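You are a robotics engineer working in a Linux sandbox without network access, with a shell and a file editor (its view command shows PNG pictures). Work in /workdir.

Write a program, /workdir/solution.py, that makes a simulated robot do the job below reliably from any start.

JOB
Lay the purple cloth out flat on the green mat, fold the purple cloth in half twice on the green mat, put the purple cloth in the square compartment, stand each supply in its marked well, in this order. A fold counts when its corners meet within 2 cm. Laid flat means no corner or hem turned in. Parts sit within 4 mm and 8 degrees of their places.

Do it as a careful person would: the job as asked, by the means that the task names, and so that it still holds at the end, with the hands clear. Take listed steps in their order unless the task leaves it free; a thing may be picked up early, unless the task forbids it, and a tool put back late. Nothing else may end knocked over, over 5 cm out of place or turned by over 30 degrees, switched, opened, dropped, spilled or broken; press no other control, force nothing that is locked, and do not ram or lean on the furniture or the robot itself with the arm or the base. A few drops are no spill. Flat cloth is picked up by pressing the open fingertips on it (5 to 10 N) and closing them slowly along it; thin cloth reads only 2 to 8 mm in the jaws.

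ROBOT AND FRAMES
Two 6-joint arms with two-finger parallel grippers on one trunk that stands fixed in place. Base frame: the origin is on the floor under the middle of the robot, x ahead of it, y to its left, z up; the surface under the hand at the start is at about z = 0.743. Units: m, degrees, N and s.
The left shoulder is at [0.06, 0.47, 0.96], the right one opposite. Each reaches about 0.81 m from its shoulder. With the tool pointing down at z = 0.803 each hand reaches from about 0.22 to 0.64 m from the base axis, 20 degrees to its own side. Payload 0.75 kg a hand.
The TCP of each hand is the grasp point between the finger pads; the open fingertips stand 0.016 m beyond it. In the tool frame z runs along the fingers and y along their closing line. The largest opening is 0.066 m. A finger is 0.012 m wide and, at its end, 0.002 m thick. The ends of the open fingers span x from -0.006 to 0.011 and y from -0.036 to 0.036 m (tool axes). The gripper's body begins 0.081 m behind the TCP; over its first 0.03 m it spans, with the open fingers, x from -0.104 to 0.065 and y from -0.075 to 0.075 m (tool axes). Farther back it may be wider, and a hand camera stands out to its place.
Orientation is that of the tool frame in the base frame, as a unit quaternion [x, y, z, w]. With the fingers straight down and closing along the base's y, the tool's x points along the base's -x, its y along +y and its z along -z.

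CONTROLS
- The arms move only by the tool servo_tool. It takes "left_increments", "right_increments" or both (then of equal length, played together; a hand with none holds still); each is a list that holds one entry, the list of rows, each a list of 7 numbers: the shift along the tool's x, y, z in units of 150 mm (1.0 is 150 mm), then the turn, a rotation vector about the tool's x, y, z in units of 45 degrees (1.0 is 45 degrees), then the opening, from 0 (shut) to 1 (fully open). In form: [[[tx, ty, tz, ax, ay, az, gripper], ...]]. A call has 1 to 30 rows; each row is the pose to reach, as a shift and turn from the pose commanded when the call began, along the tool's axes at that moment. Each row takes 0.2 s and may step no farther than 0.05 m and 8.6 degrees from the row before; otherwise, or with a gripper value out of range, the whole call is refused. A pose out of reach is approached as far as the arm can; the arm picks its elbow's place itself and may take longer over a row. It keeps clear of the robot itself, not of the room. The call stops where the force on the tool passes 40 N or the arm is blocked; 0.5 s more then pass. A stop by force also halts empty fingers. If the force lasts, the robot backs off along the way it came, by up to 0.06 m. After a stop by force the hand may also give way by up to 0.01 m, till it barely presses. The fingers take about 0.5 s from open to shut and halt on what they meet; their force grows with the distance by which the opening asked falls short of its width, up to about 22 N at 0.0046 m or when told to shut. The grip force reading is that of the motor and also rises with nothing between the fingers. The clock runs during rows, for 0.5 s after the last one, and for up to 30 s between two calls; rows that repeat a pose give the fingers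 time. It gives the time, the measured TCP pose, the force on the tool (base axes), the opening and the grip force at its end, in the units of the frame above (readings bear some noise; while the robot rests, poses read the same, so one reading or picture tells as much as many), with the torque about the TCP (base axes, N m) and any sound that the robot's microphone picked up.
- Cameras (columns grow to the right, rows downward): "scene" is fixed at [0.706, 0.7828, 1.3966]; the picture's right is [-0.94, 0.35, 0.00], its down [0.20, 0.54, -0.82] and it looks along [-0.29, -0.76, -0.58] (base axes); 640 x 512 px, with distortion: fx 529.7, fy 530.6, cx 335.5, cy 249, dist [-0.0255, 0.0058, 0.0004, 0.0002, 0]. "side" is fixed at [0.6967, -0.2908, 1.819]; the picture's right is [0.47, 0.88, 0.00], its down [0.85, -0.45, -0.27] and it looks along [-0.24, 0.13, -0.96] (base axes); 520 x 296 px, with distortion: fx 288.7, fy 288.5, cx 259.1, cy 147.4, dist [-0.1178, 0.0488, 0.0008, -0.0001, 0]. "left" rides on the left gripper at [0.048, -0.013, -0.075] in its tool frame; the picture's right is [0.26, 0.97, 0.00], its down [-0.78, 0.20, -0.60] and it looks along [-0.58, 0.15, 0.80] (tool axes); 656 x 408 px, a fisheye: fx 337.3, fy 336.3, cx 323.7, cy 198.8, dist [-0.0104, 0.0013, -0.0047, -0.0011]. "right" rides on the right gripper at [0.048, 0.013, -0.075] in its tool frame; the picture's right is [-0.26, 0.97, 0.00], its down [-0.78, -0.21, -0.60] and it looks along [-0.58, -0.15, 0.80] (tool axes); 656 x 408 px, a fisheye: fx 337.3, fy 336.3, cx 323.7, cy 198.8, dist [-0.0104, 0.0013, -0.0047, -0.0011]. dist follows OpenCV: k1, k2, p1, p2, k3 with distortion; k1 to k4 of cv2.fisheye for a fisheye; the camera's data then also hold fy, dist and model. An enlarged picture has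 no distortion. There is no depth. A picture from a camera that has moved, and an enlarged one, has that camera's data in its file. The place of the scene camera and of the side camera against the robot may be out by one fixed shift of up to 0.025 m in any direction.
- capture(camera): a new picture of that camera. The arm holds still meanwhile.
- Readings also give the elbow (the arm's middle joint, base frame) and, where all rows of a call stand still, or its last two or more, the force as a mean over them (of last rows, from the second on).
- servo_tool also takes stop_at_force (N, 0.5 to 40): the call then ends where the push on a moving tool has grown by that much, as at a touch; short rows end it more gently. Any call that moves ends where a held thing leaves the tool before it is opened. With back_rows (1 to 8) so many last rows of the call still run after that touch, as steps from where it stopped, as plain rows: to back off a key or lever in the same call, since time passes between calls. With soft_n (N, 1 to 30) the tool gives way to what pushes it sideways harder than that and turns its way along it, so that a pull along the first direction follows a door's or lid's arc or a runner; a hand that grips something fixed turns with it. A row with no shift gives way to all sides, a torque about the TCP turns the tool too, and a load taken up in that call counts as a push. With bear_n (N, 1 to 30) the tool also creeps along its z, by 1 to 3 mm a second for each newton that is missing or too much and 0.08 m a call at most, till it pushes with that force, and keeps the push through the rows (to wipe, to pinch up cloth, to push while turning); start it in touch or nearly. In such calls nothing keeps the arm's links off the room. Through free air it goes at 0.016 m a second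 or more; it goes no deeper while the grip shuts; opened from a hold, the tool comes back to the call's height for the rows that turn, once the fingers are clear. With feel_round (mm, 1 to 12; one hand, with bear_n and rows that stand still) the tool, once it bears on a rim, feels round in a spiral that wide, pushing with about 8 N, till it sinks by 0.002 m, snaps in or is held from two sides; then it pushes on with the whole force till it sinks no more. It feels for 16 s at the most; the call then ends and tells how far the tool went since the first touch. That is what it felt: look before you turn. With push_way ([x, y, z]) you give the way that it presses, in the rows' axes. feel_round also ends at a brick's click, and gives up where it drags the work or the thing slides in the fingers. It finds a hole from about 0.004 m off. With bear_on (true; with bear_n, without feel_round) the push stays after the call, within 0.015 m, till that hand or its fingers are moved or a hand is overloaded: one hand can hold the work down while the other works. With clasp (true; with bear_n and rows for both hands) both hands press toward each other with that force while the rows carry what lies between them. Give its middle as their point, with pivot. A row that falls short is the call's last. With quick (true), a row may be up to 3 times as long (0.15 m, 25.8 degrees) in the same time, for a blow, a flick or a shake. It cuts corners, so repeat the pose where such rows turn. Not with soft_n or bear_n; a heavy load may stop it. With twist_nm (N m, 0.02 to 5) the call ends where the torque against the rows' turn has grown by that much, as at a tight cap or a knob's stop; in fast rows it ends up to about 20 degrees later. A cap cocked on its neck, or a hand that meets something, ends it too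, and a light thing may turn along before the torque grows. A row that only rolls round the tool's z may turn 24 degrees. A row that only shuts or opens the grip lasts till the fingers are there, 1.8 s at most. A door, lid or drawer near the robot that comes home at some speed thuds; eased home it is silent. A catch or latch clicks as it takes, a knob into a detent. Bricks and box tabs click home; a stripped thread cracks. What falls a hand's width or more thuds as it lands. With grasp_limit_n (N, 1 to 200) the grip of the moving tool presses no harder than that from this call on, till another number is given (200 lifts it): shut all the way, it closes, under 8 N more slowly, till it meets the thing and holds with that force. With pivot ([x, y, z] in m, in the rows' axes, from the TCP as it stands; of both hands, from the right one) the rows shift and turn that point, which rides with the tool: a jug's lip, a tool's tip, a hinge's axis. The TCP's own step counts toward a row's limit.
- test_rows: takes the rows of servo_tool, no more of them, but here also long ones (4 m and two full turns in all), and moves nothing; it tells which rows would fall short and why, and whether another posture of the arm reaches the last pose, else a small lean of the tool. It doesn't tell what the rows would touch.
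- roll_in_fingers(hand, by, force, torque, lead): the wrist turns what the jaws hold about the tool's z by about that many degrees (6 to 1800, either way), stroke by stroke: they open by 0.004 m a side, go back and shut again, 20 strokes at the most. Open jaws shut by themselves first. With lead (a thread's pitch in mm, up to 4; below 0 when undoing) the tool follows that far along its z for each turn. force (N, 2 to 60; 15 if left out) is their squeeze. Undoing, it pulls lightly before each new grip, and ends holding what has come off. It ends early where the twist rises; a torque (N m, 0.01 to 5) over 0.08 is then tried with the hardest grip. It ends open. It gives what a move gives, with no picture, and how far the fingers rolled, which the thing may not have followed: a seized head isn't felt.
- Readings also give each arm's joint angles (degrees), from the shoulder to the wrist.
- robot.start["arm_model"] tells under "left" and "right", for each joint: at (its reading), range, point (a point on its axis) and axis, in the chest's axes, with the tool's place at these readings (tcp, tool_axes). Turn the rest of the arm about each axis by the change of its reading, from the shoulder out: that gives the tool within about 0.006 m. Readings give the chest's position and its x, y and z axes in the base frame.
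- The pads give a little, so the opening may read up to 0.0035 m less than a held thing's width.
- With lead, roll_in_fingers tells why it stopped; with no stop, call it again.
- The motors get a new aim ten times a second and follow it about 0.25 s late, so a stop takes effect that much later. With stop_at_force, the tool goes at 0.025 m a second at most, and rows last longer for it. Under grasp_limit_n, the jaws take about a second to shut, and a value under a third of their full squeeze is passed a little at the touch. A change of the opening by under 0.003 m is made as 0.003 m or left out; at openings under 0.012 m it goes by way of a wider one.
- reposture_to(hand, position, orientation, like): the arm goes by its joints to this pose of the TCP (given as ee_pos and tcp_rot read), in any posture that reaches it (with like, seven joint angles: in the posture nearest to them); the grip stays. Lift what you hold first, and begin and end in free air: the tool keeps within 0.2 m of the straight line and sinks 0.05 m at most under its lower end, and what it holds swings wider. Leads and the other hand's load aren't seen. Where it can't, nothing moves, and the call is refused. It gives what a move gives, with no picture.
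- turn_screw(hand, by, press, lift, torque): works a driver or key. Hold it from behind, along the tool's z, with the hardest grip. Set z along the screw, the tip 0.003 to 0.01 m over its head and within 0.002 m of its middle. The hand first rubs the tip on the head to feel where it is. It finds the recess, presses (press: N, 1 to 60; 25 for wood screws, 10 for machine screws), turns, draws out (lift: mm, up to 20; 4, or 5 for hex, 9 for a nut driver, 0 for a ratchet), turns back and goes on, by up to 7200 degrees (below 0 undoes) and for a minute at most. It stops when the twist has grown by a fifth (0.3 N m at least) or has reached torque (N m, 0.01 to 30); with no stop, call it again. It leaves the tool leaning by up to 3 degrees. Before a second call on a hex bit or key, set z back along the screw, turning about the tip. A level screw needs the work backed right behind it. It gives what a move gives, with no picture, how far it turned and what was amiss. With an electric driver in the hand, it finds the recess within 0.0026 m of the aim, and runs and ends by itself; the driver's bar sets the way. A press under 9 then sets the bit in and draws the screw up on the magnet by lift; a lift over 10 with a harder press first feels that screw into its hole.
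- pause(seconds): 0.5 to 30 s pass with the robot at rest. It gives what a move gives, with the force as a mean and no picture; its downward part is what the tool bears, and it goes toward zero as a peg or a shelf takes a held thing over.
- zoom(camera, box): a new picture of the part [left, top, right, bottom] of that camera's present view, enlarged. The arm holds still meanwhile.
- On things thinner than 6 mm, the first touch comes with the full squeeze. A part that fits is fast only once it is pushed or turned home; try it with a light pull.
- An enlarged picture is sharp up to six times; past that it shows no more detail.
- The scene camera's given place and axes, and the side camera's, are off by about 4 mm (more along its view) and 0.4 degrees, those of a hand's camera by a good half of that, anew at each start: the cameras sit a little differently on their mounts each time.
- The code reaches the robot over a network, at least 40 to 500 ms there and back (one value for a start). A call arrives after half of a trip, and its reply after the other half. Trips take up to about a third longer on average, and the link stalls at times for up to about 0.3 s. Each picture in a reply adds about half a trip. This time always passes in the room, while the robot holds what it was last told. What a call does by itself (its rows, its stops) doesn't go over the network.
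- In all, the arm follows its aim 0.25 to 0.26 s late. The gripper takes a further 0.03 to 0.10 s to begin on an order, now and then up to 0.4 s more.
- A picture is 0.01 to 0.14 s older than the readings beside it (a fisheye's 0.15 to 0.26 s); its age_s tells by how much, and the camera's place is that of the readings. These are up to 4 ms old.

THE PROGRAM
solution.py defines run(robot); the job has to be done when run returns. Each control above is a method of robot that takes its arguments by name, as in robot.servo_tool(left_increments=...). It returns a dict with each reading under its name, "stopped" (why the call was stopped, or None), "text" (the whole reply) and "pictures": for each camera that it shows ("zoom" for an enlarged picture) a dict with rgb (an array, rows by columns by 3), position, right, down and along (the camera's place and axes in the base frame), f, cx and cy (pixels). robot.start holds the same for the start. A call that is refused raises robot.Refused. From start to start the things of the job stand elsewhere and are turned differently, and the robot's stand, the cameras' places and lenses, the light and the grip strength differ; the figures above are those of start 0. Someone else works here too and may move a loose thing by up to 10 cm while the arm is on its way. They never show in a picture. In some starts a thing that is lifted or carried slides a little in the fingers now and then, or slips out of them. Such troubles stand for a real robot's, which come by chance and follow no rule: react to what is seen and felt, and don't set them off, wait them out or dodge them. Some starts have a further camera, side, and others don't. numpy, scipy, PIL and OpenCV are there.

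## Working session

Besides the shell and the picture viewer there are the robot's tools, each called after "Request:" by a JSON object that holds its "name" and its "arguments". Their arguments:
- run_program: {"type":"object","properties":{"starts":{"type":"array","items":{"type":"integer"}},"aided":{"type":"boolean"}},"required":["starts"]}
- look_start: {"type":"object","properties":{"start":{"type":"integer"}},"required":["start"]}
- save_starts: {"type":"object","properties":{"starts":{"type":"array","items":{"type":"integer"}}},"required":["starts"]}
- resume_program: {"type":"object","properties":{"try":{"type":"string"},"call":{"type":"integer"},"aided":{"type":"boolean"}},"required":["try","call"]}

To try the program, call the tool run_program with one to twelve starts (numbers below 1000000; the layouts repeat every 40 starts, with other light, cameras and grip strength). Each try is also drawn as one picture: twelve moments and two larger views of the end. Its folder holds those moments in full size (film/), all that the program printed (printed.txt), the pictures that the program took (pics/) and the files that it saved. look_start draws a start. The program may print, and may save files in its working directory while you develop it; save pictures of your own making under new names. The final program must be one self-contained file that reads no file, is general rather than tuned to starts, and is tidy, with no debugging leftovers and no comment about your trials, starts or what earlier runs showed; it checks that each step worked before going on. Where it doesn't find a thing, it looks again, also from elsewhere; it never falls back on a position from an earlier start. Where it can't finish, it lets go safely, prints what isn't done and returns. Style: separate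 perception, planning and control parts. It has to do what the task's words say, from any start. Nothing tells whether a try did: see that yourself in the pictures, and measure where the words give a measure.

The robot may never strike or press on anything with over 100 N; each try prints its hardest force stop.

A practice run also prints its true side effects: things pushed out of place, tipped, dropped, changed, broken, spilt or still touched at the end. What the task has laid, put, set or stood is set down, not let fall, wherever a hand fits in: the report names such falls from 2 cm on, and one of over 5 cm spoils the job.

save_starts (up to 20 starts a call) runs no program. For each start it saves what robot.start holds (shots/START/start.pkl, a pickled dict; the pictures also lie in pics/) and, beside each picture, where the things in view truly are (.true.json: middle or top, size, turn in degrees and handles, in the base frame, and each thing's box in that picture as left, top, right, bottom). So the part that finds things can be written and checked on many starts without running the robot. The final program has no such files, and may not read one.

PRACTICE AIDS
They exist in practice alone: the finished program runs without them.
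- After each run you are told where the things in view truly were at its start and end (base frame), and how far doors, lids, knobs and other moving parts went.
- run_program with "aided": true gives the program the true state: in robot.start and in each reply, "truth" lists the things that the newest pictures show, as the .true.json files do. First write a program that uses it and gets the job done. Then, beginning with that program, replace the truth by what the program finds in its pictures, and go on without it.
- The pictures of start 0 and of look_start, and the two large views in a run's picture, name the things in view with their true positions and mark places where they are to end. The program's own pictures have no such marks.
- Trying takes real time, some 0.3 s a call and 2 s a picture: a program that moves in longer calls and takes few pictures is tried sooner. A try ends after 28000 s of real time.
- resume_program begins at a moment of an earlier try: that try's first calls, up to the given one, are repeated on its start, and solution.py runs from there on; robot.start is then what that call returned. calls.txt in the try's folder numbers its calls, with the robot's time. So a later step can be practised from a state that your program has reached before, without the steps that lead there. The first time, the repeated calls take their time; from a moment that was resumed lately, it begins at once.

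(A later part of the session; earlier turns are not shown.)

```bash
cd /workdir/dev; ls; wc -l src/*; cat src/10_geometry* src/20_view* src/30_cloth_view*
```

```text
build.sh
common.py
dry.py
e21.py
e22.py
ed.py
fz.py
harness.py
lg.sh
lib.py
nipstat.py
off.py
old
res.sh
seq2.py
src
tr.py
vm.py
   145 src/10_geometry.py
   252 src/20_view.py
   141 src/30_cloth_view.py
   217 src/35_supply_view.py
   167 src/40_arm.py
   237 src/50_cloth_plan.py
    80 src/55_supply_plan.py
   255 src/60_rig.py
    60 src/70_calibrate.py
   259 src/75_cloth_moves.py
   122 src/77_cloth_steps.py
   212 src/80_supply_moves.py
  2147 total
import collections
import itertools
import math
import re

import cv2
import numpy as np
from scipy import ndimage
from scipy.spatial.transform import Rotation

# ======================================================================================
# Geometry
# ======================================================================================

HANDS = ("left", "right")
SIDE = {"left": 1.0, "right": -1.0}
UP = np.array([0.0, 0.0, 1.0])

MAT_Z = 0.743
TABLE_Z = MAT_Z - 0.003
MAT_HALF = np.array([0.20, 0.22])
MAT_CELL = 0.02


class Setback(Exception):
    """A step cannot be completed."""


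def unit(v):
    v = np.asarray(v, float)
    return v / (np.linalg.norm(v, axis=-1, keepdims=True) + 1e-12)


def length(v):
    return np.linalg.norm(v, axis=-1)


def at_height(xy, z):
    xy = np.asarray(xy, float)[..., :2]
    return np.concatenate([xy, np.full(xy.shape[:-1] + (1,), z)], -1)


def heading(degrees):
    a = np.radians(degrees)
    return np.stack([np.cos(a), np.sin(a), np.zeros_like(a)], -1)


def bearing(v):
    return math.degrees(math.atan2(v[1], v[0]))


def wrap(degrees, period=360.0):
    return (degrees + period / 2) % period - period / 2


def across(v):
    """Plane vectors turned a quarter turn anticlockwise."""
    return np.stack([-v[..., 1], v[..., 0]], -1)


def turn(vector):
    return Rotation.from_rotvec(vector).as_matrix()


def turn_vector(matrix):
    return Rotation.from_matrix(matrix).as_rotvec()


def pose(position, axes=None):
    t = np.eye(4)
    t[:3, 3] = position
    if axes is not None:
        t[:3, :3] = axes
    return t


def carry(t, points):
    return np.asarray(points) @ t[:3, :3].T + t[:3, 3]


def shifted(t, shift):
    return pose(t[:3, 3] + shift, t[:3, :3])


def nudge(twist, pivot):
    """The motion that turns by twist[3:] about the pivot and shifts by twist[:3]."""
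    r = turn(twist[3:])
    return pose(pivot + twist[:3] - r @ pivot, r)


def twist_between(start, end):
    return np.concatenate([end[:3, 3] - start[:3, 3], turn_vector(end[:3, :3] @ start[:3, :3].T)])


def tool_axes(yaw=0.0, tilt=0.0, toward=None):
    """Fingers down, the camera facing `yaw`, the tips then swung by `tilt` toward a bearing."""
    down = turn(UP * math.radians(yaw)) @ np.diag([-1.0, 1.0, -1.0])
    way = heading(yaw if toward is None else toward)
    return turn(np.cross(way, UP) * math.radians(tilt)) @ down


def swung(tips, toward, degrees):
    """The pose turned about its fingertips so that they point more toward a bearing."""
    return pose(tips[:3, 3], turn(np.cross(heading(toward), UP) * math.radians(degrees)) @ tips[:3, :3])


def tilt_of(axis):
    """The angle between a unit vector and the vertical, in degrees."""
    return math.degrees(math.acos(min(abs(axis[2]), 1.0)))


def yaw_and_lean(axes):
    """Inverse of tool_axes: the yaw, and the tilt as a level vector in degrees."""
    fingers = axes[:, 2]
    tilt = math.atan2(length(fingers[:2]), -fingers[2])
    way = unit(at_height(fingers, 0.0))
    down = turn(-np.cross(way, UP) * tilt) @ axes
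    return bearing(-down[:, 0]), way * math.degrees(tilt)


def box_corners(centre, half):
    return np.asarray(centre)[:2] + np.array([[-1, -1], [1, -1], [1, 1], [-1, 1]]) * half


def robust_fit(residuals, prior, scales, start=None):
    """Gauss-Newton with Cauchy weights and a zero-mean prior (an information matrix).

    Returns the estimate, the information that the data gave, and the residuals.
    """
    x = np.zeros(len(prior)) if start is None else np.array(start, float)
    information = np.zeros_like(prior)
    for scale in scales:
        r = residuals(x)
        slope = np.stack([(residuals(x + e * 1e-6) - r) / 1e-6 for e in np.eye(len(x))], 1)
        step = np.zeros_like(x)
        for _ in range(6):
            weighted = slope.T / (1 + ((r + slope @ step) / scale) ** 2)
            information = weighted @ slope
            step = -np.linalg.solve(information + prior, weighted @ r + prior @ x)
        x = x + step
    return x, information, residuals(x)


def twist_prior(shift, degrees):
    return np.diag(np.repeat([shift, math.radians(degrees)], 3) ** -2.0)
# ======================================================================================
# Perception: pictures
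# ======================================================================================

MAT_COLOUR = np.array([69.0, 110.0, 88.0])


def blur(image, sigma):
    return cv2.GaussianBlur(np.asarray(image, np.float32), (0, 0), sigma)


def disc(radius):
    size = 2 * max(int(round(radius)), 1) + 1
    return cv2.getStructuringElement(cv2.MORPH_ELLIPSE, (size, size))


def morph(mask, operation, radius):
    return cv2.morphologyEx(mask.astype(np.uint8), operation, disc(radius)) > 0


def outlines(mask):
    found = cv2.findContours(mask.astype(np.uint8), cv2.RETR_EXTERNAL, cv2.CHAIN_APPROX_NONE)[0]
    return [c[:, 0].astype(float) for c in sorted(found, key=cv2.contourArea, reverse=True)]


def sample(image, pixels, outside=None):
    """Bilinear values of a one-channel image; beyond its border `outside`, or the nearest value."""
    return ndimage.map_coordinates(np.asarray(image, np.float32), [pixels[..., 1], pixels[..., 0]], order=1,
                                   mode="nearest" if outside is None else "constant", cval=outside or 0.0)


def snap(image, pixels, normals, reach):
    """Slide pixels along their normals to where the image rises, or its colour changes, most; and by how much."""
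    steps = np.arange(-reach - 1, reach + 1.01, 0.25)
    places = pixels[:, None] + steps[None, :, None] * normals[:, None]
    rises = [4 * ndimage.gaussian_filter1d(sample(channel, places), 3, axis=1, order=1, mode="nearest")
             for channel in np.atleast_3d(image).transpose(2, 0, 1)]
    rise = rises[0] if len(rises) == 1 else np.linalg.norm(rises, axis=0)
    best = rise[:, 4:-4].argmax(1) + 4
    before, peak, after = (rise[np.arange(len(best)), best + k] for k in (-1, 0, 1))
    fine = np.clip((after - before) / np.maximum(4 * peak - 2 * before - 2 * after, 1e-9), -1, 1)
    return pixels + normals * (steps[best] + 0.25 * fine)[:, None], peak


class View:
    """A picture with its lens and the camera's pose in the table frame, as given and as corrected."""

    def __init__(self, picture, frame):
        self.rgb = np.asarray(picture["rgb"], np.float32)
        self.size = np.array(self.rgb.shape[1::-1])
        u, _, vt = np.linalg.svd(np.column_stack([picture["right"], picture["down"], picture["along"]]))
        self.nominal = frame @ pose(picture["position"], u @ vt)
        self.pose = self.nominal
        self.focal = np.array([picture["f"], picture.get("fy", picture["f"])], float)
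        self.centre = np.array([picture["cx"], picture["cy"]], float)
        self.fisheye = picture.get("model") == "fisheye"
        self.dist = np.asarray(picture.get("dist", np.zeros(5)), float)

    @property
    def eye(self):
        return self.pose[:3, 3]

    def project(self, points):
        c = (np.asarray(points, float) - self.eye) @ self.pose[:3, :3]
        if self.fisheye:
            r = length(c[..., :2]) + 1e-12
            angle = np.arctan2(r, c[..., 2])
            bend = np.polyval([*self.dist[::-1], 1.0], np.minimum(angle, 1.35) ** 2)
            xy = c[..., :2] * (angle * bend / r)[..., None]
        else:
            x, y = (c[..., k] / np.maximum(c[..., 2], 1e-3) for k in (0, 1))
            k1, k2, p1, p2, k3 = self.dist
            s = np.minimum(x * x + y * y, 2.0)
            bend = np.polyval([k3, k2, k1, 1.0], s)
            xy = np.stack([x * bend + 2 * p1 * x * y + p2 * (s + 2 * x * x),
                           y * bend + 2 * p2 * x * y + p1 * (s + 2 * y * y)], -1)
        return xy * self.focal + self.centre

    def rays(self, pixels):
        pixels = np.asarray(pixels, float)
        if pixels.size == 0:
            return np.zeros((0, 3))
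        lens = np.diag([*self.focal, 1.0])
        lens[:2, 2] = self.centre
        straighten = cv2.fisheye.undistortPoints if self.fisheye else cv2.undistortPoints
        xy = straighten(pixels.reshape(-1, 1, 2).copy(), lens, self.dist).reshape(pixels.shape)
        return unit(at_height(xy, 1.0)) @ self.pose[:3, :3].T

    def on_plane(self, pixels, z):
        return meet_plane(self.eye, self.rays(pixels), z)

    def shows(self, pixels, margin=2):
        return np.all((pixels >= margin) & (pixels <= self.size - 1 - margin), -1)

    def pixel_size(self, point):
        return length(np.asarray(point) - self.eye) / self.focal[0]

    def from_above(self, image, points, outside=0):
        """The image's values at a grid of points in the room."""
        pixels = self.project(points).astype(np.float32)
        return cv2.remap(np.asarray(image, np.float32), pixels[..., 0], pixels[..., 1], cv2.INTER_LINEAR,
                         borderValue=outside)

    def tints(self, sigma=0.8):
        """Log ratios of red and of blue to green, and the brightest channel."""
        smooth = blur(self.rgb, sigma) + 3
        return np.log(smooth[..., 0] / smooth[..., 1]), np.log(smooth[..., 2] / smooth[..., 1]), smooth.max(-1)


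def meet_plane(eye, rays, z):
    return eye + rays * ((z - eye[2]) / np.minimum(rays[..., 2], -0.02))[..., None]


class Grid:
    """A level raster over the table; its columns run along x and its rows along y."""

    def __init__(self, centre, half, step):
        self.low = np.asarray(centre, float)[:2] - half
        self.step = step
        count = np.broadcast_to(np.round(2 * np.asarray(half) / step).astype(int) + 1, 2)
        self.xy = self.place(np.stack(np.meshgrid(np.arange(count[0]), np.arange(count[1])), -1))

    def place(self, cells):
        return self.low + np.asarray(cells) * self.step

    def cell(self, xy):
        return (np.asarray(xy)[..., :2] - self.low) / self.step


# ======================================================================================
# Perception: the mat and the fingers as calibration targets
# ======================================================================================

# The fingertips' middle in the tool frame, and the edges of a finger that its camera sees in outline.
TIP = np.array([0.0033, 0.0, 0.017])
FINGER_EDGES = np.array([[[0.0110, 0.0098, 0.0017], [0.0087, 0.0034, 0.0143]],
                         [[0.0068, 0.0000, 0.0170], [-0.0002, 0.0000, 0.0170]],
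                         [[-0.0024, 0.0002, 0.0148], [-0.0060, 0.0012, 0.0043]]])


def mat_mask(view):
    red, blue, bright = view.tints()
    green = (red < -0.2) & (blue < -0.08) & (blue > red - 0.12)
    if green.any():
        green &= bright > 0.4 * np.percentile(bright[green], 70)
    return morph(morph(green, cv2.MORPH_OPEN, 1), cv2.MORPH_CLOSE, 2)


def colour_gain(view):
    """Channel gains that give the mat its usual colour, or None without enough mat in view."""
    inner = morph(mat_mask(view), cv2.MORPH_ERODE, 3)
    return (MAT_COLOUR / np.median(view.rgb[inner], 0)).astype(np.float32) if inner.sum() > 1000 else None


def find_mat(view):
    """The mat's middle and yaw as this camera has them, or None."""
    grid = Grid([0.5, 0.0], np.array([0.45, 0.6]), 0.002)
    seen = view.from_above(mat_mask(view), at_height(grid.xy, MAT_Z)) > 0.5
    for outline in outlines(morph(seen, cv2.MORPH_OPEN, 3))[:1]:
        centre, size, yaw = cv2.minAreaRect(outline.astype(np.float32))
        if np.abs(np.sort(size) * grid.step - 2 * MAT_HALF).max() < 0.04:
            return at_height(grid.place(centre), MAT_Z), wrap(yaw, 90.0)
    return None


def mat_border(view, mask):
    """Pixels where the mat ends and the table begins."""
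    pixels = np.vstack([np.zeros((0, 2))] + [c[::2] for c in outlines(mask) if len(c) > 40])
    down, right = np.gradient(blur(mask, 2))
    out = -unit(np.stack([sample(right, pixels), sample(down, pixels)], -1))
    red, blue, _ = view.tints()
    level = blur(view.rgb[..., 0], 0.6)
    beyond = pixels + 5 * out
    wood = ((sample(level, beyond) > 1.4 * sample(level, pixels - 4 * out))
            & (sample(red, beyond) > 0.03) & (sample(blue, beyond) < -0.18))
    return snap(level, pixels[wood], out[wood], 3)[0]


def mat_lines(view, mask):
    """Pixels on the crests of the mat's grid lines."""
    level = np.log(view.rgb.sum(-1) + 10)
    dx, dy, xx, yy, xy = (ndimage.gaussian_filter(level, 1.2, order=o, truncate=6)
                          for o in ((0, 1), (1, 0), (0, 2), (2, 0), (1, 1)))
    bend = (xx + yy) / 2 - np.hypot((xx - yy) / 2, xy)
    angle = 0.5 * np.arctan2(-2 * xy, yy - xx)
    normal = np.stack([np.cos(angle), np.sin(angle)], -1)
    offset = -(dx * normal[..., 0] + dy * normal[..., 1]) / np.minimum(bend, -1e-9)
    crest = morph(mask, cv2.MORPH_ERODE, 6) & (np.abs(offset) < 0.55)
    if crest.any():
        crest &= bend < min(-0.008, 0.5 * np.percentile(bend[crest], 5))
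    pixels = np.argwhere(crest)[:, ::-1] + normal[crest] * offset[crest][:, None]
    return pixels[::len(pixels) // 1000 + 1]


def sight_on_mat(view, mat, pivot, prior, use_grid=True):
    """The twist about `pivot` that makes the camera agree with the mat, and its information; or None."""
    mask = mat_mask(view)

    def hits(rays, twist):
        move = nudge(twist, pivot)
        return (meet_plane(carry(move, view.eye), rays @ move[:3, :3].T, MAT_Z) - mat)[:, :2]

    def usable(pixels, coarsest):
        rays = view.rays(pixels)
        grain = (view.eye[2] - MAT_Z) / np.minimum(rays[:, 2], -0.02) ** 2 / view.focal[0]
        return rays[grain < coarsest], grain[grain < coarsest]

    border, border_grain = usable(mat_border(view, mask), 0.005)
    lines, line_grain = usable(mat_lines(view, mask), 0.0016)
    if len(border) < 40:
        return None

    def off_border(twist):
        return (np.abs(hits(border, twist)) - MAT_HALF).max(1) / border_grain

    def off_lines(twist):
        d = wrap(hits(lines, twist), MAT_CELL)
        return np.where(np.abs(d[:, 0]) < np.abs(d[:, 1]), d[:, 0], d[:, 1]) / line_grain

    def off_both(twist):
        return np.concatenate([0.5 * off_border(twist), off_lines(twist)])

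    twist, information, _ = robust_fit(lambda t: 0.3 * off_border(t), prior, (12, 6, 3, 1, 0.5, 0.3))
    if use_grid and len(lines) > 150:
        fine, fine_information, _ = robust_fit(off_both, prior, (4, 2, 1, 0.7, 0.7), twist)
        if np.median(np.abs(off_lines(fine))) < 0.7 and np.percentile(np.abs(off_border(fine)), 85) < 2.5:
            return fine, fine_information
    return (twist, information * 0.1) if np.median(np.abs(off_border(twist))) < 1.0 else None


def camera_seat(shots):
    """How far a hand's camera sits off its nominal place, from (view, tool pose, opening) shots."""
    along = np.linspace(0, 1, 8)[:, None]
    points = np.vstack([a + (b - a) * along for a, b in FINGER_EDGES])
    ways = np.repeat(unit(FINGER_EDGES[:, 1] - FINGER_EDGES[:, 0]), len(along), 0)
    seat = np.zeros(3)
    for reach in (20, 10, 5, 3):
        marks = []
        for (view, tool, opening), side in itertools.product(shots, (-1, 1)):
            mirror = np.array([1, side, 1])
            edge = (points + [0, opening / 2, 0]) * mirror
            pixels = view.project(carry(tool, edge - seat))
            normals = side * across(unit(view.project(carry(tool, edge - seat + 0.001 * ways * mirror)) - pixels))
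            found, rise = snap(np.minimum(view.rgb[..., 1], 130), pixels, normals, reach)
            good = rise > 6
            marks.append((view, tool, edge[good], found[good], normals[good]))

        def misfit(shift):
            return np.concatenate([((v.project(carry(t, e - shift)) - q) * n).sum(1) for v, t, e, q, n in marks])

        seat = robust_fit(misfit, np.eye(3) / 0.003 ** 2, (reach / 3, reach / 6), seat)[0]
    return seat
# ======================================================================================
# Perception: the cloth
# ======================================================================================

CLOTH_SIDE = 0.33
OUTLINE_STEP = 0.002


def cloth_masks(view):
    """Where a picture shows the cloth, and where a dark part of the robot hides the table."""
    red, blue, bright = view.tints()
    purple = morph((blue > 0.28) & (red > -0.05) & (red < blue + 0.1), cv2.MORPH_OPEN, 1)
    petal = (bright > 95) & (blue > -0.08) & (red > -0.15) & (red < 0.45)
    leaf = (red < 0.02) & (blue < red - 0.25)
    grain = (view.eye[2] - MAT_Z) / view.focal[0]
    cloth = purple | (petal & (ndimage.distance_transform_edt(~purple) * grain < 0.010))
    cloth = morph(cloth | (leaf & morph(cloth, cv2.MORPH_CLOSE, min(0.008 / grain, 20))), cv2.MORPH_CLOSE, 2)
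    red, blue, bright = view.tints(1.5)
    dark = ~cloth & (red > -0.15) & (bright < np.where(blue > -0.22, 110, 55))
    return cloth, morph(morph(dark, cv2.MORPH_OPEN, 3), cv2.MORPH_DILATE, 4)


def evenly_spaced(loop, step):
    closed = np.vstack([loop, loop[:1]])
    run = np.append(0.0, np.cumsum(length(np.diff(closed, axis=0))))
    marks = np.arange(0.0, run[-1], step)
    return np.column_stack([np.interp(marks, run, closed[:, k]) for k in (0, 1)])


class Silhouette:
    """The cloth's shape from above, each part taken from the steepest view that shows it."""

    def __init__(self, views, centre, half=0.32, z=MAT_Z + 0.002):
        self.grid = Grid(centre, half, 0.001)
        points = at_height(self.grid.xy, z)
        vote = np.zeros(points.shape[:2])
        for view in views:
            cloth, hidden = cloth_masks(view)
            says = view.from_above(np.where(hidden, 0.0, 2.0 * cloth - 1), points)
            vote += says * unit(view.eye - points)[..., 2] ** 6
        self.known = vote != 0
        loops = outlines(morph(morph(vote > 0, cv2.MORPH_CLOSE, 4), cv2.MORPH_OPEN, 1))
        self.mask = np.zeros(vote.shape, np.uint8)
        cv2.fillPoly(self.mask, [loop.astype(np.int32) for loop in loops[:1]], 1)
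        self.area = self.mask.sum() * self.grid.step ** 2
        self.found = self.area > 0.002
        if self.found:
            self.centre = self.grid.xy[self.mask > 0].mean(0)
            loop = ndimage.gaussian_filter1d(self.grid.place(loops[0][::-1]), 1.0, axis=0, mode="wrap")
            self.outline = evenly_spaced(loop, OUTLINE_STEP)
            self.depths = (ndimage.distance_transform_edt(self.mask)
                           - ndimage.distance_transform_edt(1 - self.mask)) * self.grid.step

    def depth(self, xy):
        """How far inside the outline the points lie."""
        return sample(self.depths, self.grid.cell(np.atleast_2d(xy)))

    def entry(self, xy, inward):
        """Where a line through the point enters the cloth."""
        line = xy + np.arange(-0.04, 0.16, 0.001)[:, None] * inward
        return line[(self.depth(line) > 0).argmax()]

    def along(self, index, distance=0.0):
        """The outline's point at that distance anticlockwise from the given one."""
        return self.outline[(index + int(round(distance / OUTLINE_STEP))) % len(self.outline)]

    def angles(self, scale):
        """The inner angle at each point of the outline, in degrees."""
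        every = np.arange(len(self.outline))
        ahead, behind = (self.along(every, d) - self.outline for d in (scale, -scale))
        return np.degrees(np.arctan2((across(ahead) * behind).sum(1), (ahead * behind).sum(1))) % 360

    def tips(self):
        """Indices of the outline's pointed places."""
        angles = (self.angles(0.016) + self.angles(0.036)) / 2
        return np.flatnonzero((angles == ndimage.minimum_filter1d(angles, 21, mode="wrap")) & (angles < 150))

    def stretch(self, first, last):
        """The outline from one index anticlockwise to another."""
        return self.along(first + np.arange((last - first) % len(self.outline) + 1))

    def quadrangle(self):
        """The corners of four straight edges fitted to the outline: near left, near right, far right, far left."""
        corners = cv2.boxPoints(cv2.minAreaRect((self.outline * 1000).astype(np.float32))).astype(float) / 1000
        for _ in range(2):
            inward = across(unit(np.roll(corners, -1, 0) - corners))
            nearest = ((self.outline[:, None] - corners) * inward).sum(-1).argmin(1)
            if np.bincount(nearest, minlength=4).min() < 8:
                break
            lines = np.array([cv2.fitLine(self.outline[nearest == k] * 1000, cv2.DIST_HUBER, 1.0, 0.01, 0.001)[:, 0]
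                              for k in range(4)], float)
            normals = across(lines[:, :2])
            if np.abs((normals * inward).sum(1)).min() < 0.95:
                break
            offsets = (normals * lines[:, 2:]).sum(1) / 1000
            corners = np.array([np.linalg.solve(normals[[k - 1, k]], offsets[[k - 1, k]]) for k in range(4)])
        return np.roll(corners, -int(unit(np.roll(corners, -1, 0) - corners)[:, 1].argmin()), 0)

    def sides(self):
        corners = self.quadrangle()
        return length(np.roll(corners, -1, 0) - corners)

    def faults(self):
        """For each corner of the quadrangle and each edge after it: how far the outline strays from it."""
        corners = self.quadrangle()
        edges = [np.abs(self.depth(np.linspace(corners[k], corners[(k + 1) % 4], 40)[4:-4])).max() for k in range(4)]
        return length(self.outline[:, None] - corners).min(0), np.array(edges)

    def agrees_with(self, view, point):
        """Whether a hand's picture shows the cloth round the point where this silhouette has it."""
        places = Grid(point, 0.07, 0.003).xy.reshape(-1, 2)
        pixels = view.project(at_height(places, point[2] + 0.003))
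        cloth, hidden = (sample(mask, pixels) > 0.5 for mask in cloth_masks(view))
        depth = self.depth(places)
        telling = view.shows(pixels) & ~hidden & (np.abs(depth) > 0.012)
        return (cloth != (depth > 0))[telling].sum() <= 0.2 * telling.sum()


def edge_offset(view, point, inward, reach=0.03):
    """How far from the point, along `inward`, a hand's picture has the cloth's edge; or None."""
    cloth, hidden = cloth_masks(view)
    steps, found = np.arange(-reach, reach, 0.0005), []
    for aside in np.linspace(-0.006, 0.006, 5):
        pixels = view.project(point + aside * np.cross(inward, UP) + steps[:, None] * inward)
        first = (sample(cloth, pixels, 0.0) > 0.5).argmax()
        if first > 3 and sample(hidden, pixels[first - 3:first], 1.0).max() < 0.5:
            found.append(steps[first])
    return np.median(found) if found else None


def corner_near(view, point, outward, reach):
    """The cloth's corner within reach of the point that juts out most along `outward`, from a hand's picture; or None."""
    cloth, hidden = cloth_masks(view)
    pixels = np.vstack([np.zeros((0, 2))] + [loop for loop in outlines(cloth) if len(loop) > 60])
    offsets = view.on_plane(pixels, point[2]) - point
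    near = length(offsets) < reach
    if not near.any():
        return None
    best = np.where(near, offsets @ outward, -1.0).argmax()
    clear = view.shows(pixels[best], 4) and sample(morph(hidden, cv2.MORPH_DILATE, 3), pixels[[best]])[0] < 0.5
    return point + offsets[best] if clear and length(offsets[best]) < reach - 0.003 else None
```

```bash
cd /workdir/dev; cat src/40_arm* src/50_cloth_plan*
```

```text
# ======================================================================================
# Planning: the arms' kinematics and reach
# ======================================================================================

FULL_OPENING = 0.066
LOWEST_ELBOW = math.radians(12.5)
MOST_ROLL = 150.0
PLATFORM_ROOM = 0.022
HAND_ROOM = 0.015

# Spheres that cover the gripper: the centre from the fingertips in tool axes, and the radius.
HAND_SPHERES = np.array([[0.0, 0.0, -0.035, 0.028], [0.0, 0.035, -0.075, 0.025], [0.0, -0.035, -0.075, 0.025],
                         [0.0, 0.05, -0.125, 0.035], [0.0, -0.05, -0.125, 0.035], [-0.08, 0.0, -0.125, 0.035],
                         [0.04, 0.0, -0.11, 0.03], [0.0, 0.0, -0.165, 0.045], [0.0, 0.0, -0.215, 0.04]])


class Arm:
    """One arm's geometry, and a learnt model of how its true pose differs from its readings."""

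    def __init__(self, model, chest):
        points = carry(chest, np.array(model["point"]))
        self.shoulder = points[1]
        self.upper = length(points[3] - points[1])
        self.fore = length(points[5] - points[3])
        self.hand = length(carry(chest, np.array(model["tcp"])) - points[5])
        self.reach = self.upper + self.fore - 0.014
        self.tip = pose(TIP)
        self.information = np.eye(18)
        self.error = np.zeros(18)

    def jacobian(self, tool):
        """The tool's twist per radian of each joint, in the elbow-up posture."""
        wrist = tool[:3, 3] - self.hand * tool[:3, 2]
        out = wrist - self.shoulder
        span = min(length(out), self.upper + self.fore - 0.004)
        hinge = unit(np.cross(UP, out))
        rise = math.acos((span ** 2 + self.upper ** 2 - self.fore ** 2) / (2 * span * self.upper))
        elbow = self.shoulder + turn(-hinge * rise) @ unit(out) * self.upper
        forearm = unit(wrist - elbow)
        axes = np.array([UP, hinge, hinge, forearm, unit(np.cross(forearm, tool[:3, 2])), tool[:3, 2]])
        pivots = np.array([self.shoulder, self.shoulder, elbow, wrist, wrist, wrist])
        return np.vstack([np.cross(axes, tool[:3, 3] - pivots).T, axes.T])

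    def error_basis(self, tool):
        """Twists from one standard deviation of each joint offset, tool offset and base offset."""
        zero, one, axes = np.zeros((3, 3)), np.eye(3), tool[:3, :3]
        lever = np.cross(one, tool[:3, 3] - self.shoulder).T
        return np.hstack([self.jacobian(tool) * [0.01, 0.01, 0.015, 0.04, 0.03, 0.04],
                          np.vstack([axes, zero]) * 0.005, np.vstack([zero, axes]) * 0.01,
                          np.vstack([one, zero]) * 0.02, np.vstack([lever, one]) * 0.015])

    def correction(self, reading):
        return nudge(self.error_basis(reading) @ self.error, reading[:3, 3])

    def certainty(self, reading):
        basis = self.error_basis(reading)
        spread = basis @ np.linalg.solve(self.information, basis.T)
        return np.linalg.inv(spread + np.linalg.inv(twist_prior(0.001, 0.2)))

    def learn(self, reading, twist, information):
        """Take in a sighting that found the corrected pose still off by `twist`."""
        basis = self.error_basis(reading)
        total = twist_between(reading, nudge(twist, reading[:3, 3]) @ self.correction(reading) @ reading)
        noise = np.linalg.inv(information + twist_prior(0.1, 20)) + np.linalg.inv(twist_prior(0.00025, 0.06))
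        weighted = basis.T @ np.linalg.inv(noise)
        self.information += weighted @ basis
        self.error += np.linalg.solve(self.information, weighted @ (total - basis @ self.error))

    def tips_at(self, reading):
        return self.correction(reading) @ reading @ self.tip

    def reading_for(self, tips):
        tool = tips @ np.linalg.inv(self.tip)
        reading = tool
        for _ in range(3):
            reading = np.linalg.inv(self.correction(reading)) @ tool
        return reading

    def azimuth(self, point):
        return bearing(np.asarray(point)[:2] - self.shoulder[:2])

    def wrist(self, tips):
        """Where the joint readings have the wrist at this fingertip pose."""
        return carry(self.reading_for(tips), [0.0, 0.0, -self.hand])

    def slack(self, wrists):
        """How much farther out the wrist could be, given the arm's length and the shoulder's range."""
        out = wrists - self.shoulder
        r, z = length(out[..., :2]), out[..., 2]
        from_elbow = np.hypot(r - self.upper * math.cos(LOWEST_ELBOW), z - self.upper * math.sin(LOWEST_ELBOW))
        low = z < r * math.tan(LOWEST_ELBOW)
        return np.minimum(self.reach - np.hypot(r, z), np.where(low, self.fore - from_elbow, 1.0))

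    def within_reach(self, tips, toward=None, most=80.0):
        """The pose with its tips swung toward a bearing just as far as the reach demands; or None."""
        point, wrist = tips[:3, 3], self.wrist(tips)
        if self.slack(wrist) >= -0.002:
            return tips
        hinge = np.cross(heading(self.azimuth(point) if toward is None else toward), UP)
        swings = turn(np.radians(np.arange(0.0, most + 0.1, 0.5))[:, None] * hinge)
        backs = swings @ tips[:3, 2] * -(self.hand + TIP[2])
        best = 0
        for _ in range(2):
            best = np.minimum(self.slack(wrist + backs - backs[best]), 0.0).argmax()
            found = pose(point, swings[best] @ tips[:3, :3])
            wrist = self.wrist(found)
        return found if self.slack(wrist) >= -0.002 else None

    def reaching(self, point, yaw=None, least_tilt=0.0):
        """A fingertip pose in free air, at the point or else as near to it as the arm gets."""
        outward = self.azimuth(point)
        axes = tool_axes(outward if yaw is None else yaw, least_tilt, outward)
        most = np.interp(point[2] - MAT_Z, [0.0, 0.12], [42.0, 68.0]) - least_tilt
        for short in np.arange(0.0, 0.5, 0.005):
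            found = self.within_reach(pose(point - short * heading(outward), axes), most=max(most, 0.0))
            if found is not None:
                return self.off_platform(found)
        raise Setback("a place is out of reach")

    def level_pose(self, point, yaw, least_tilt=0.0):
        """A pose with both fingertips at the point's height that the arm reaches, clear of its platform; or None."""
        outward = self.azimuth(point)
        tips = self.within_reach(pose(point, tool_axes(yaw, least_tilt)), outward + wrap(yaw - outward, 180.0),
                                 43.0 - least_tilt)
        if tips is None or abs(wrap(yaw - outward)) > MOST_ROLL:
            return None
        tips = self.off_platform(tips, 180.0 + wrap(yaw, 180.0))
        return tips if self.room_from_platform(tips) > PLATFORM_ROOM else None

    def manages(self, tips):
        """Whether the arm can take this very pose."""
        outward, (yaw, lean) = self.azimuth(tips[:3, 3]), yaw_and_lean(tips[:3, :3])
        return (self.slack(self.wrist(tips)) >= -0.002 and abs(wrap(yaw - outward)) < MOST_ROLL and length(lean) < 50
                and lean @ heading(outward) > -25 and self.room_from_platform(tips) > PLATFORM_ROOM)

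    def straight_way(self, start, end, count):
        """Poses on the straight way between two, within reach and with the wrist rolling within its range."""
        ends = []
        for t in (start, end):
            yaw, lean = yaw_and_lean(t[:3, :3])
            outward = self.azimuth(t[:3, 3])
            ends.append(np.array([*t[:3, 3], outward + wrap(yaw - outward), *lean[:2]]))
        way = [pose(v[:3], tool_axes(v[3], length(v[4:]), bearing(v[4:]))) for v in np.linspace(*ends, count + 1)[1:]]
        reached = [self.within_reach(t, most=30.0) for t in way[:-1]]
        return [t if r is None else r for t, r in zip(way, reached)] + [end]

    def spheres(self, tips):
        """Spheres that cover the gripper and the forearm."""
        wrist = carry(tips, HAND_SPHERES[-1, :3])
        back = unit(0.3 * UP - heading(self.azimuth(wrist)))
        centres = np.vstack([carry(tips, HAND_SPHERES[:, :3]), wrist + np.outer([0.06, 0.12, 0.18, 0.24], back)])
        return centres, np.append(HAND_SPHERES[:, 3], [0.04] * 4)

    def room_from_platform(self, tips):
        """The gripper's distance from the platform that carries the arms."""
        beyond = carry(self.reading_for(tips) @ self.tip, HAND_SPHERES[:, :3]) - self.shoulder - [0.11, 0.0, -0.125]
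        return (length(np.maximum(beyond[:, ::2], 0.0)) - HAND_SPHERES[:, 3]).min()

    def off_platform(self, tips, toward=180.0):
        """The pose with its tips swung toward a bearing just as far as the platform demands."""
        poses = (swung(tips, toward, tilt) for tilt in range(0, 31, 2))
        return next((t for t in poses if self.room_from_platform(t) > PLATFORM_ROOM), tips)


def room_between(arms, poses):
    (a, a_radii), (b, b_radii) = (arms[h].spheres(poses[h]) for h in HANDS)
    return (length(a[:, None] - b) - a_radii[:, None] - b_radii).min()
# ======================================================================================
# Planning: holds on the cloth and the ways to lay it
# ======================================================================================
# A hold is a dict from hand to fingertip pose.
#
# In a nip one fingertip presses on the cloth `bite` inside its edge, and the other sweeps up to it along
# `way`: the hem then stands up flat between the jaws. `tips` is the level pose with the tips on the edge.
# A sweep is the reverse: the inner fingertip pins the cloth while the other one strokes it flat up to the edge.
Nip = collections.namedtuple("Nip", "tips way bite layers")

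NIP_BITE = 0.022
FLAP = 0.016
CORNER_INSET = 0.014
SWEEP_BITE = 0.04
NEAREST_NIP = 0.268
FARTHEST_HANG = 0.72
FIRST_FOLD_BEARING = -25.0


def work_centre(mat):
    """The place on the mat for the open cloth that both arms reach best."""
    return np.array([np.clip(0.46, mat[0] - 0.022, mat[0] + 0.026), mat[1] + 0.02, MAT_Z])


def middle_of(hold):
    return np.mean([tips[:3, 3] for tips in hold.values()], 0)


def line_of(hold):
    """From the right hand's fingertips to the left hand's."""
    return at_height(hold["left"][:3, 3] - hold["right"][:3, 3], 0.0)


def moved(hold, shift):
    return {h: shifted(tips, shift) for h, tips in hold.items()}


def placed(hold, middle, swing):
    """The hold moved to a new middle and turned by so many degrees."""
    move = nudge(np.append(middle - middle_of(hold), UP * math.radians(swing)), middle_of(hold))
    return {h: move @ tips for h, tips in hold.items()}


def widened(hold, extra):
    return {h: shifted(tips, SIDE[h] * unit(line_of(hold)) * extra / 2) for h, tips in hold.items()}


def reachable(arms, hold):
    """The poses in free air, leaning as the reach, the platform and the other hand demand."""
    poses = {}
    for h, tips in hold.items():
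        found = arms[h].within_reach(tips, most=70.0)
        poses[h] = (arms[h].reaching(tips[:3, 3], yaw_and_lean(tips[:3, :3])[0]) if found is None
                    else arms[h].off_platform(found))
    if len(poses) == 2:
        near = min(poses, key=lambda h: poses[h][0, 3])
        for _ in range(12):
            if room_between(arms, poses) < HAND_ROOM:
                poses[near] = swung(poses[near], bearing(-SIDE[near] * line_of(poses)), 2.0)
    return poses


def nip_options(arm, point, inward, bite=NIP_BITE, layers=1, least_tilt=0.0):
    """(cost, nip) for a point on the cloth's edge, the most upright and square to the edge first."""
    options, outward = [], arm.azimuth(point)
    for quarter, skew in itertools.product((90, -90), (0, 10, -10, 20, -20, 32, -32, 46, -46, 65, -65)):
        way, depth = heading(bearing(inward) + skew), bite / math.cos(math.radians(min(abs(skew), 40)))
        farthest = point + way * (depth if way @ heading(outward) > 0 else 0.3 * depth)
        tips = arm.level_pose(farthest if point[0] > 0.35 else point + 0.3 * depth * way, bearing(way) + quarter, least_tilt)
        if tips is not None:
            cost = (skew / 28) ** 2 + (tilt_of(tips[:3, 2]) / 30) ** 2 + abs(wrap(bearing(way) + quarter - outward)) / 600
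            options.append((cost, Nip(pose(point, tips[:3, :3]), way, depth, layers)))
    return sorted(options, key=lambda option: option[0])


def astride(nip, opening, step):
    """The pose with the inner fingertip at the nip's bite and the outer one lower by `step`."""
    roll = turn(np.cross(nip.way, UP) * step / max(opening, 0.01))
    return pose(nip.tips[:3, 3] + nip.way * (nip.bite - opening / 2), roll @ nip.tips[:3, :3])


def closed(nips):
    """The hold in which the nips end."""
    return {h: shifted(nip.tips, nip.way * nip.bite) for h, nip in nips.items()}


def best_pair(arms, options):
    """The cheapest nips for both hands that keep them clear of each other; or None."""
    for pair in sorted(itertools.product(*options), key=lambda pair: pair[0][0] + pair[1][0]):
        nips = {h: nip for h, (_, nip) in zip(HANDS, pair)}
        if min(room_between(arms, hold) for hold in (closed(nips), {h: n.tips for h, n in nips.items()})) > HAND_ROOM:
            return nips
    return None


def edge_options(arm, shape, index, distance, bite, z=MAT_Z):
    """Nip options at that distance along the outline from one of its points."""
    inward = across(unit(shape.along(index, distance + 0.014) - shape.along(index, distance - 0.014)))
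    return nip_options(arm, at_height(shape.along(index, distance), z), inward, bite)


def single_nip(arms, shape, index, bite, hands=HANDS, z=MAT_Z):
    """The better hand's nip beside a tip of the outline; or None."""
    options = [(cost - 2 * SIDE[h] * shape.outline[index, 1], {h: nip}) for h in hands for sense in (1, -1)
               for cost, nip in edge_options(arms[h], shape, index, sense * bite, bite, z)[:1]]
    return min(options, key=lambda option: option[0])[1] if options else None


def double_nip(arms, shape, spots, bite):
    """Nips at two spots (a tip's index and a distance from it), and each hand's yaw for the taut edge; or None."""
    spots = sorted(spots, key=lambda spot: -shape.along(*spot)[1])
    runs = {h: bearing(shape.along(k, d + 0.02 * np.sign(d)) - shape.along(k, d - 0.014 * np.sign(d)))
            for h, (k, d) in zip(HANDS, spots)}
    nips = best_pair(arms, [edge_options(arms[h], shape, *spot, bite) for h, spot in zip(HANDS, spots)])
    if nips is None:
        return None
    return nips, {h: -90 * SIDE[h] * np.sign(-nip.tips[:3, 0] @ heading(runs[h])) for h, nip in nips.items()}


def likely_hems(shape):
    """(log odds, first, last) that the outline runs along one hem between two of its tips, the likeliest first."""
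    angles, found = shape.angles(0.016), []
    for pair in itertools.combinations(shape.tips(), 2):
        spots = shape.outline[list(pair)]
        chord, normal = length(spots[1] - spots[0]) / CLOTH_SIDE, across(unit(spots[1] - spots[0]))
        bulge, ends = min((np.abs((shape.stretch(*ends) - spots[0]) @ normal).max(), ends)
                          for ends in (pair, pair[::-1]))
        blunt = np.maximum(angles[list(pair)] - 95, 0).sum()
        found.append((24 * abs((shape.centre - spots[0]) @ normal) - 5 * bulge - 0.038 * blunt - 0.7
                      - 4 * max(0.93 - chord, 0) - 28 * max(chord - 1.02, 0.5 - chord, 0), *ends))
    return sorted(found, reverse=True)


def farthest_pair(shape):
    """Indices of the outline's two points farthest apart, the one nearer to the robot first."""
    apart = length(shape.outline[:, None] - shape.outline)
    return sorted(np.unravel_index(apart.argmax(), apart.shape), key=lambda k: shape.outline[k, 0])


def unfolding_moves(shape, last_move, last_area, inset):
    """Two-handed holds worth trying on this silhouette, the most promising first."""
    share, hems = shape.area / CLOTH_SIDE ** 2, likely_hems(shape)
    if share > 0.65:
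        def merit(odds, first, last):
            chord = shape.outline[last] - shape.outline[first]
            was_held = last_move == "hem" and chord[1] < -0.8 * length(chord)
            return (0.3 * max(odds, 0.0) + 3 - 12 * max(0.98 - length(chord) / CLOTH_SIDE, 0) - was_held
                    - 0.5 * abs(unit(chord)[0]))
        hems = sorted(((merit(*hem), *hem[1:]) for hem in hems if hem[0] > -1.5), reverse=True)
    stuck = last_move == "hem" and shape.area < min(last_area * 1.1, 0.65 * CLOTH_SIDE ** 2)
    moves = [("hem", [(first, inset), (last, -inset)]) for odds, first, last in hems if odds > -0.3 and not stuck]
    near, far = farthest_pair(shape)
    if last_move != "skew" and length(shape.outline[near] - shape.outline[far]) > 1.06 * CLOTH_SIDE:
        moves += [("skew", [(far, -sense * inset), (near, sense * 0.07)]) for sense in (1, -1)]
    if last_move == "skew":
        moves += [("hem", [(first, inset), (last, -inset)]) for odds, first, last in hems[:1] if odds > -1.0]
    return moves


def squared_up(arms, hold, yaws, middle, share):
    """The hold moved to a new middle, and turned by that share toward lying along y with the given yaws."""
    poses = placed(hold, middle, share * wrap(90 - bearing(line_of(hold))))
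    for h, tips in hold.items():
        outward = arms[h].azimuth(tips[:3, 3])
        yaw = outward + wrap(yaw_and_lean(tips[:3, :3])[0] - outward)
        poses[h] = pose(poses[h][:3, 3], tool_axes(yaw + share * (yaws[h] - yaw)))
    return poses


def draping(end, way, drop, run):
    """Holds that draw cloth, hanging `drop` long, over the table along `way` and down to the end poses."""
    knee = 0.82 * drop
    return [moved(end, UP * height - way * back)
            for back, height in ((run, drop + 0.025), (run - 0.02, drop), (min(knee + 0.02, run - 0.05), knee),
                                 (0.04, 0.035), (0.0, 0.0))]


def is_open(shape):
    """Whether the cloth lies so nearly square that smoothing may do the rest."""
    return shape.area > 0.85 * CLOTH_SIDE ** 2 and shape.sides().min() > 0.28 and shape.faults()[0].max() < 0.032


def is_flat(shape, mat, slack=0.0):
    corners, (blunt, wavy) = shape.quadrangle(), shape.faults()
    return (shape.sides().min() > 0.325 - slack and blunt.max() < 0.008 + slack and wavy.max() < 0.006 + slack
            and (np.abs(corners - mat[:2]) < MAT_HALF + 0.002 + slack).all())


def rough_spots(shape, held_corners=()):
    """(point, inward, bite) of the sweeps that lay out turned or raised corners and hems."""
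    corners, (blunt, wavy), sides = shape.quadrangle(), shape.faults(), shape.sides()
    spots = []
    for k, corner in enumerate(corners):
        if k in held_corners or blunt[k] > 0.0065 or (not held_corners and min(sides[k - 1], sides[k]) < 0.325):
            spots.append((corner, unit(corners.mean(0) - corner), blunt[k]))
        hem = np.linspace(corner, corners[(k + 1) % 4], 40)[4:-4]
        missing = -shape.depth(hem)
        if missing.max() > 0.005 + 0.003 * bool(held_corners):
            spots.append((hem[missing.argmax()], across(unit(hem[-1] - hem[0])), missing.max()))
    return [(at_height(point, MAT_Z), inward, np.clip(2 * missing + 0.022, 0.045, 0.075)) for point, inward, missing in spots]


def sweep_turns(arms, spots):
    """The nips for sweeping the spots, for both hands at once where they have room."""
    queues = {h: [] for h in HANDS}
    for point, inward, bite in spots:
        options = {h: nip_options(arms[h], point, inward, bite) for h in HANDS}
        able = [h for h in HANDS if options[h]]
        if able:
            hand = min(able, key=lambda h: options[h][0][0] - 2 * SIDE[h] * point[1])
            queues[hand].append(options[hand])
    turns = []
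    for pair in itertools.zip_longest(*queues.values()):
        both = all(pair) and best_pair(arms, [options[:4] for options in pair])
        turns += [both] if both else [{h: options[0][1]} for h, options in zip(HANDS, pair) if options]
    return turns


def end_options(arm, corners, own, other, inset=CORNER_INSET, **kind):
    """Nip options on the edge between two of a quadrangle's corners, beside the first."""
    run = unit(corners[other] - corners[own])
    inward = across(run) * np.sign(across(run) @ (corners.mean(0) - corners[own]))
    return nip_options(arm, at_height(corners[own] + inset * run, MAT_Z), inward, **kind)


def second_fold_nips(arms, corners):
    """Nips on both ends of the folded cloth's right edge: the right hand upright, the left leaning away from it."""
    kind = dict(layers=2)
    right = end_options(arms["right"], corners, 2, 1, **kind)[:3]
    pairs = (best_pair(arms, [end_options(arms["left"], corners, 1, 2, least_tilt=tilt, **kind)[:8], right])
             for tilt in (0, 20, 26, 32, 38))
    return next(filter(None, pairs), None)


def turn_between(corners, frame):
    """By how many degrees a quadrangle has to turn to lie square with a frame."""
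    return wrap(bearing(frame[:3, 0]) - bearing(corners[2] + corners[3] - corners[0] - corners[1]), 90.0)
```

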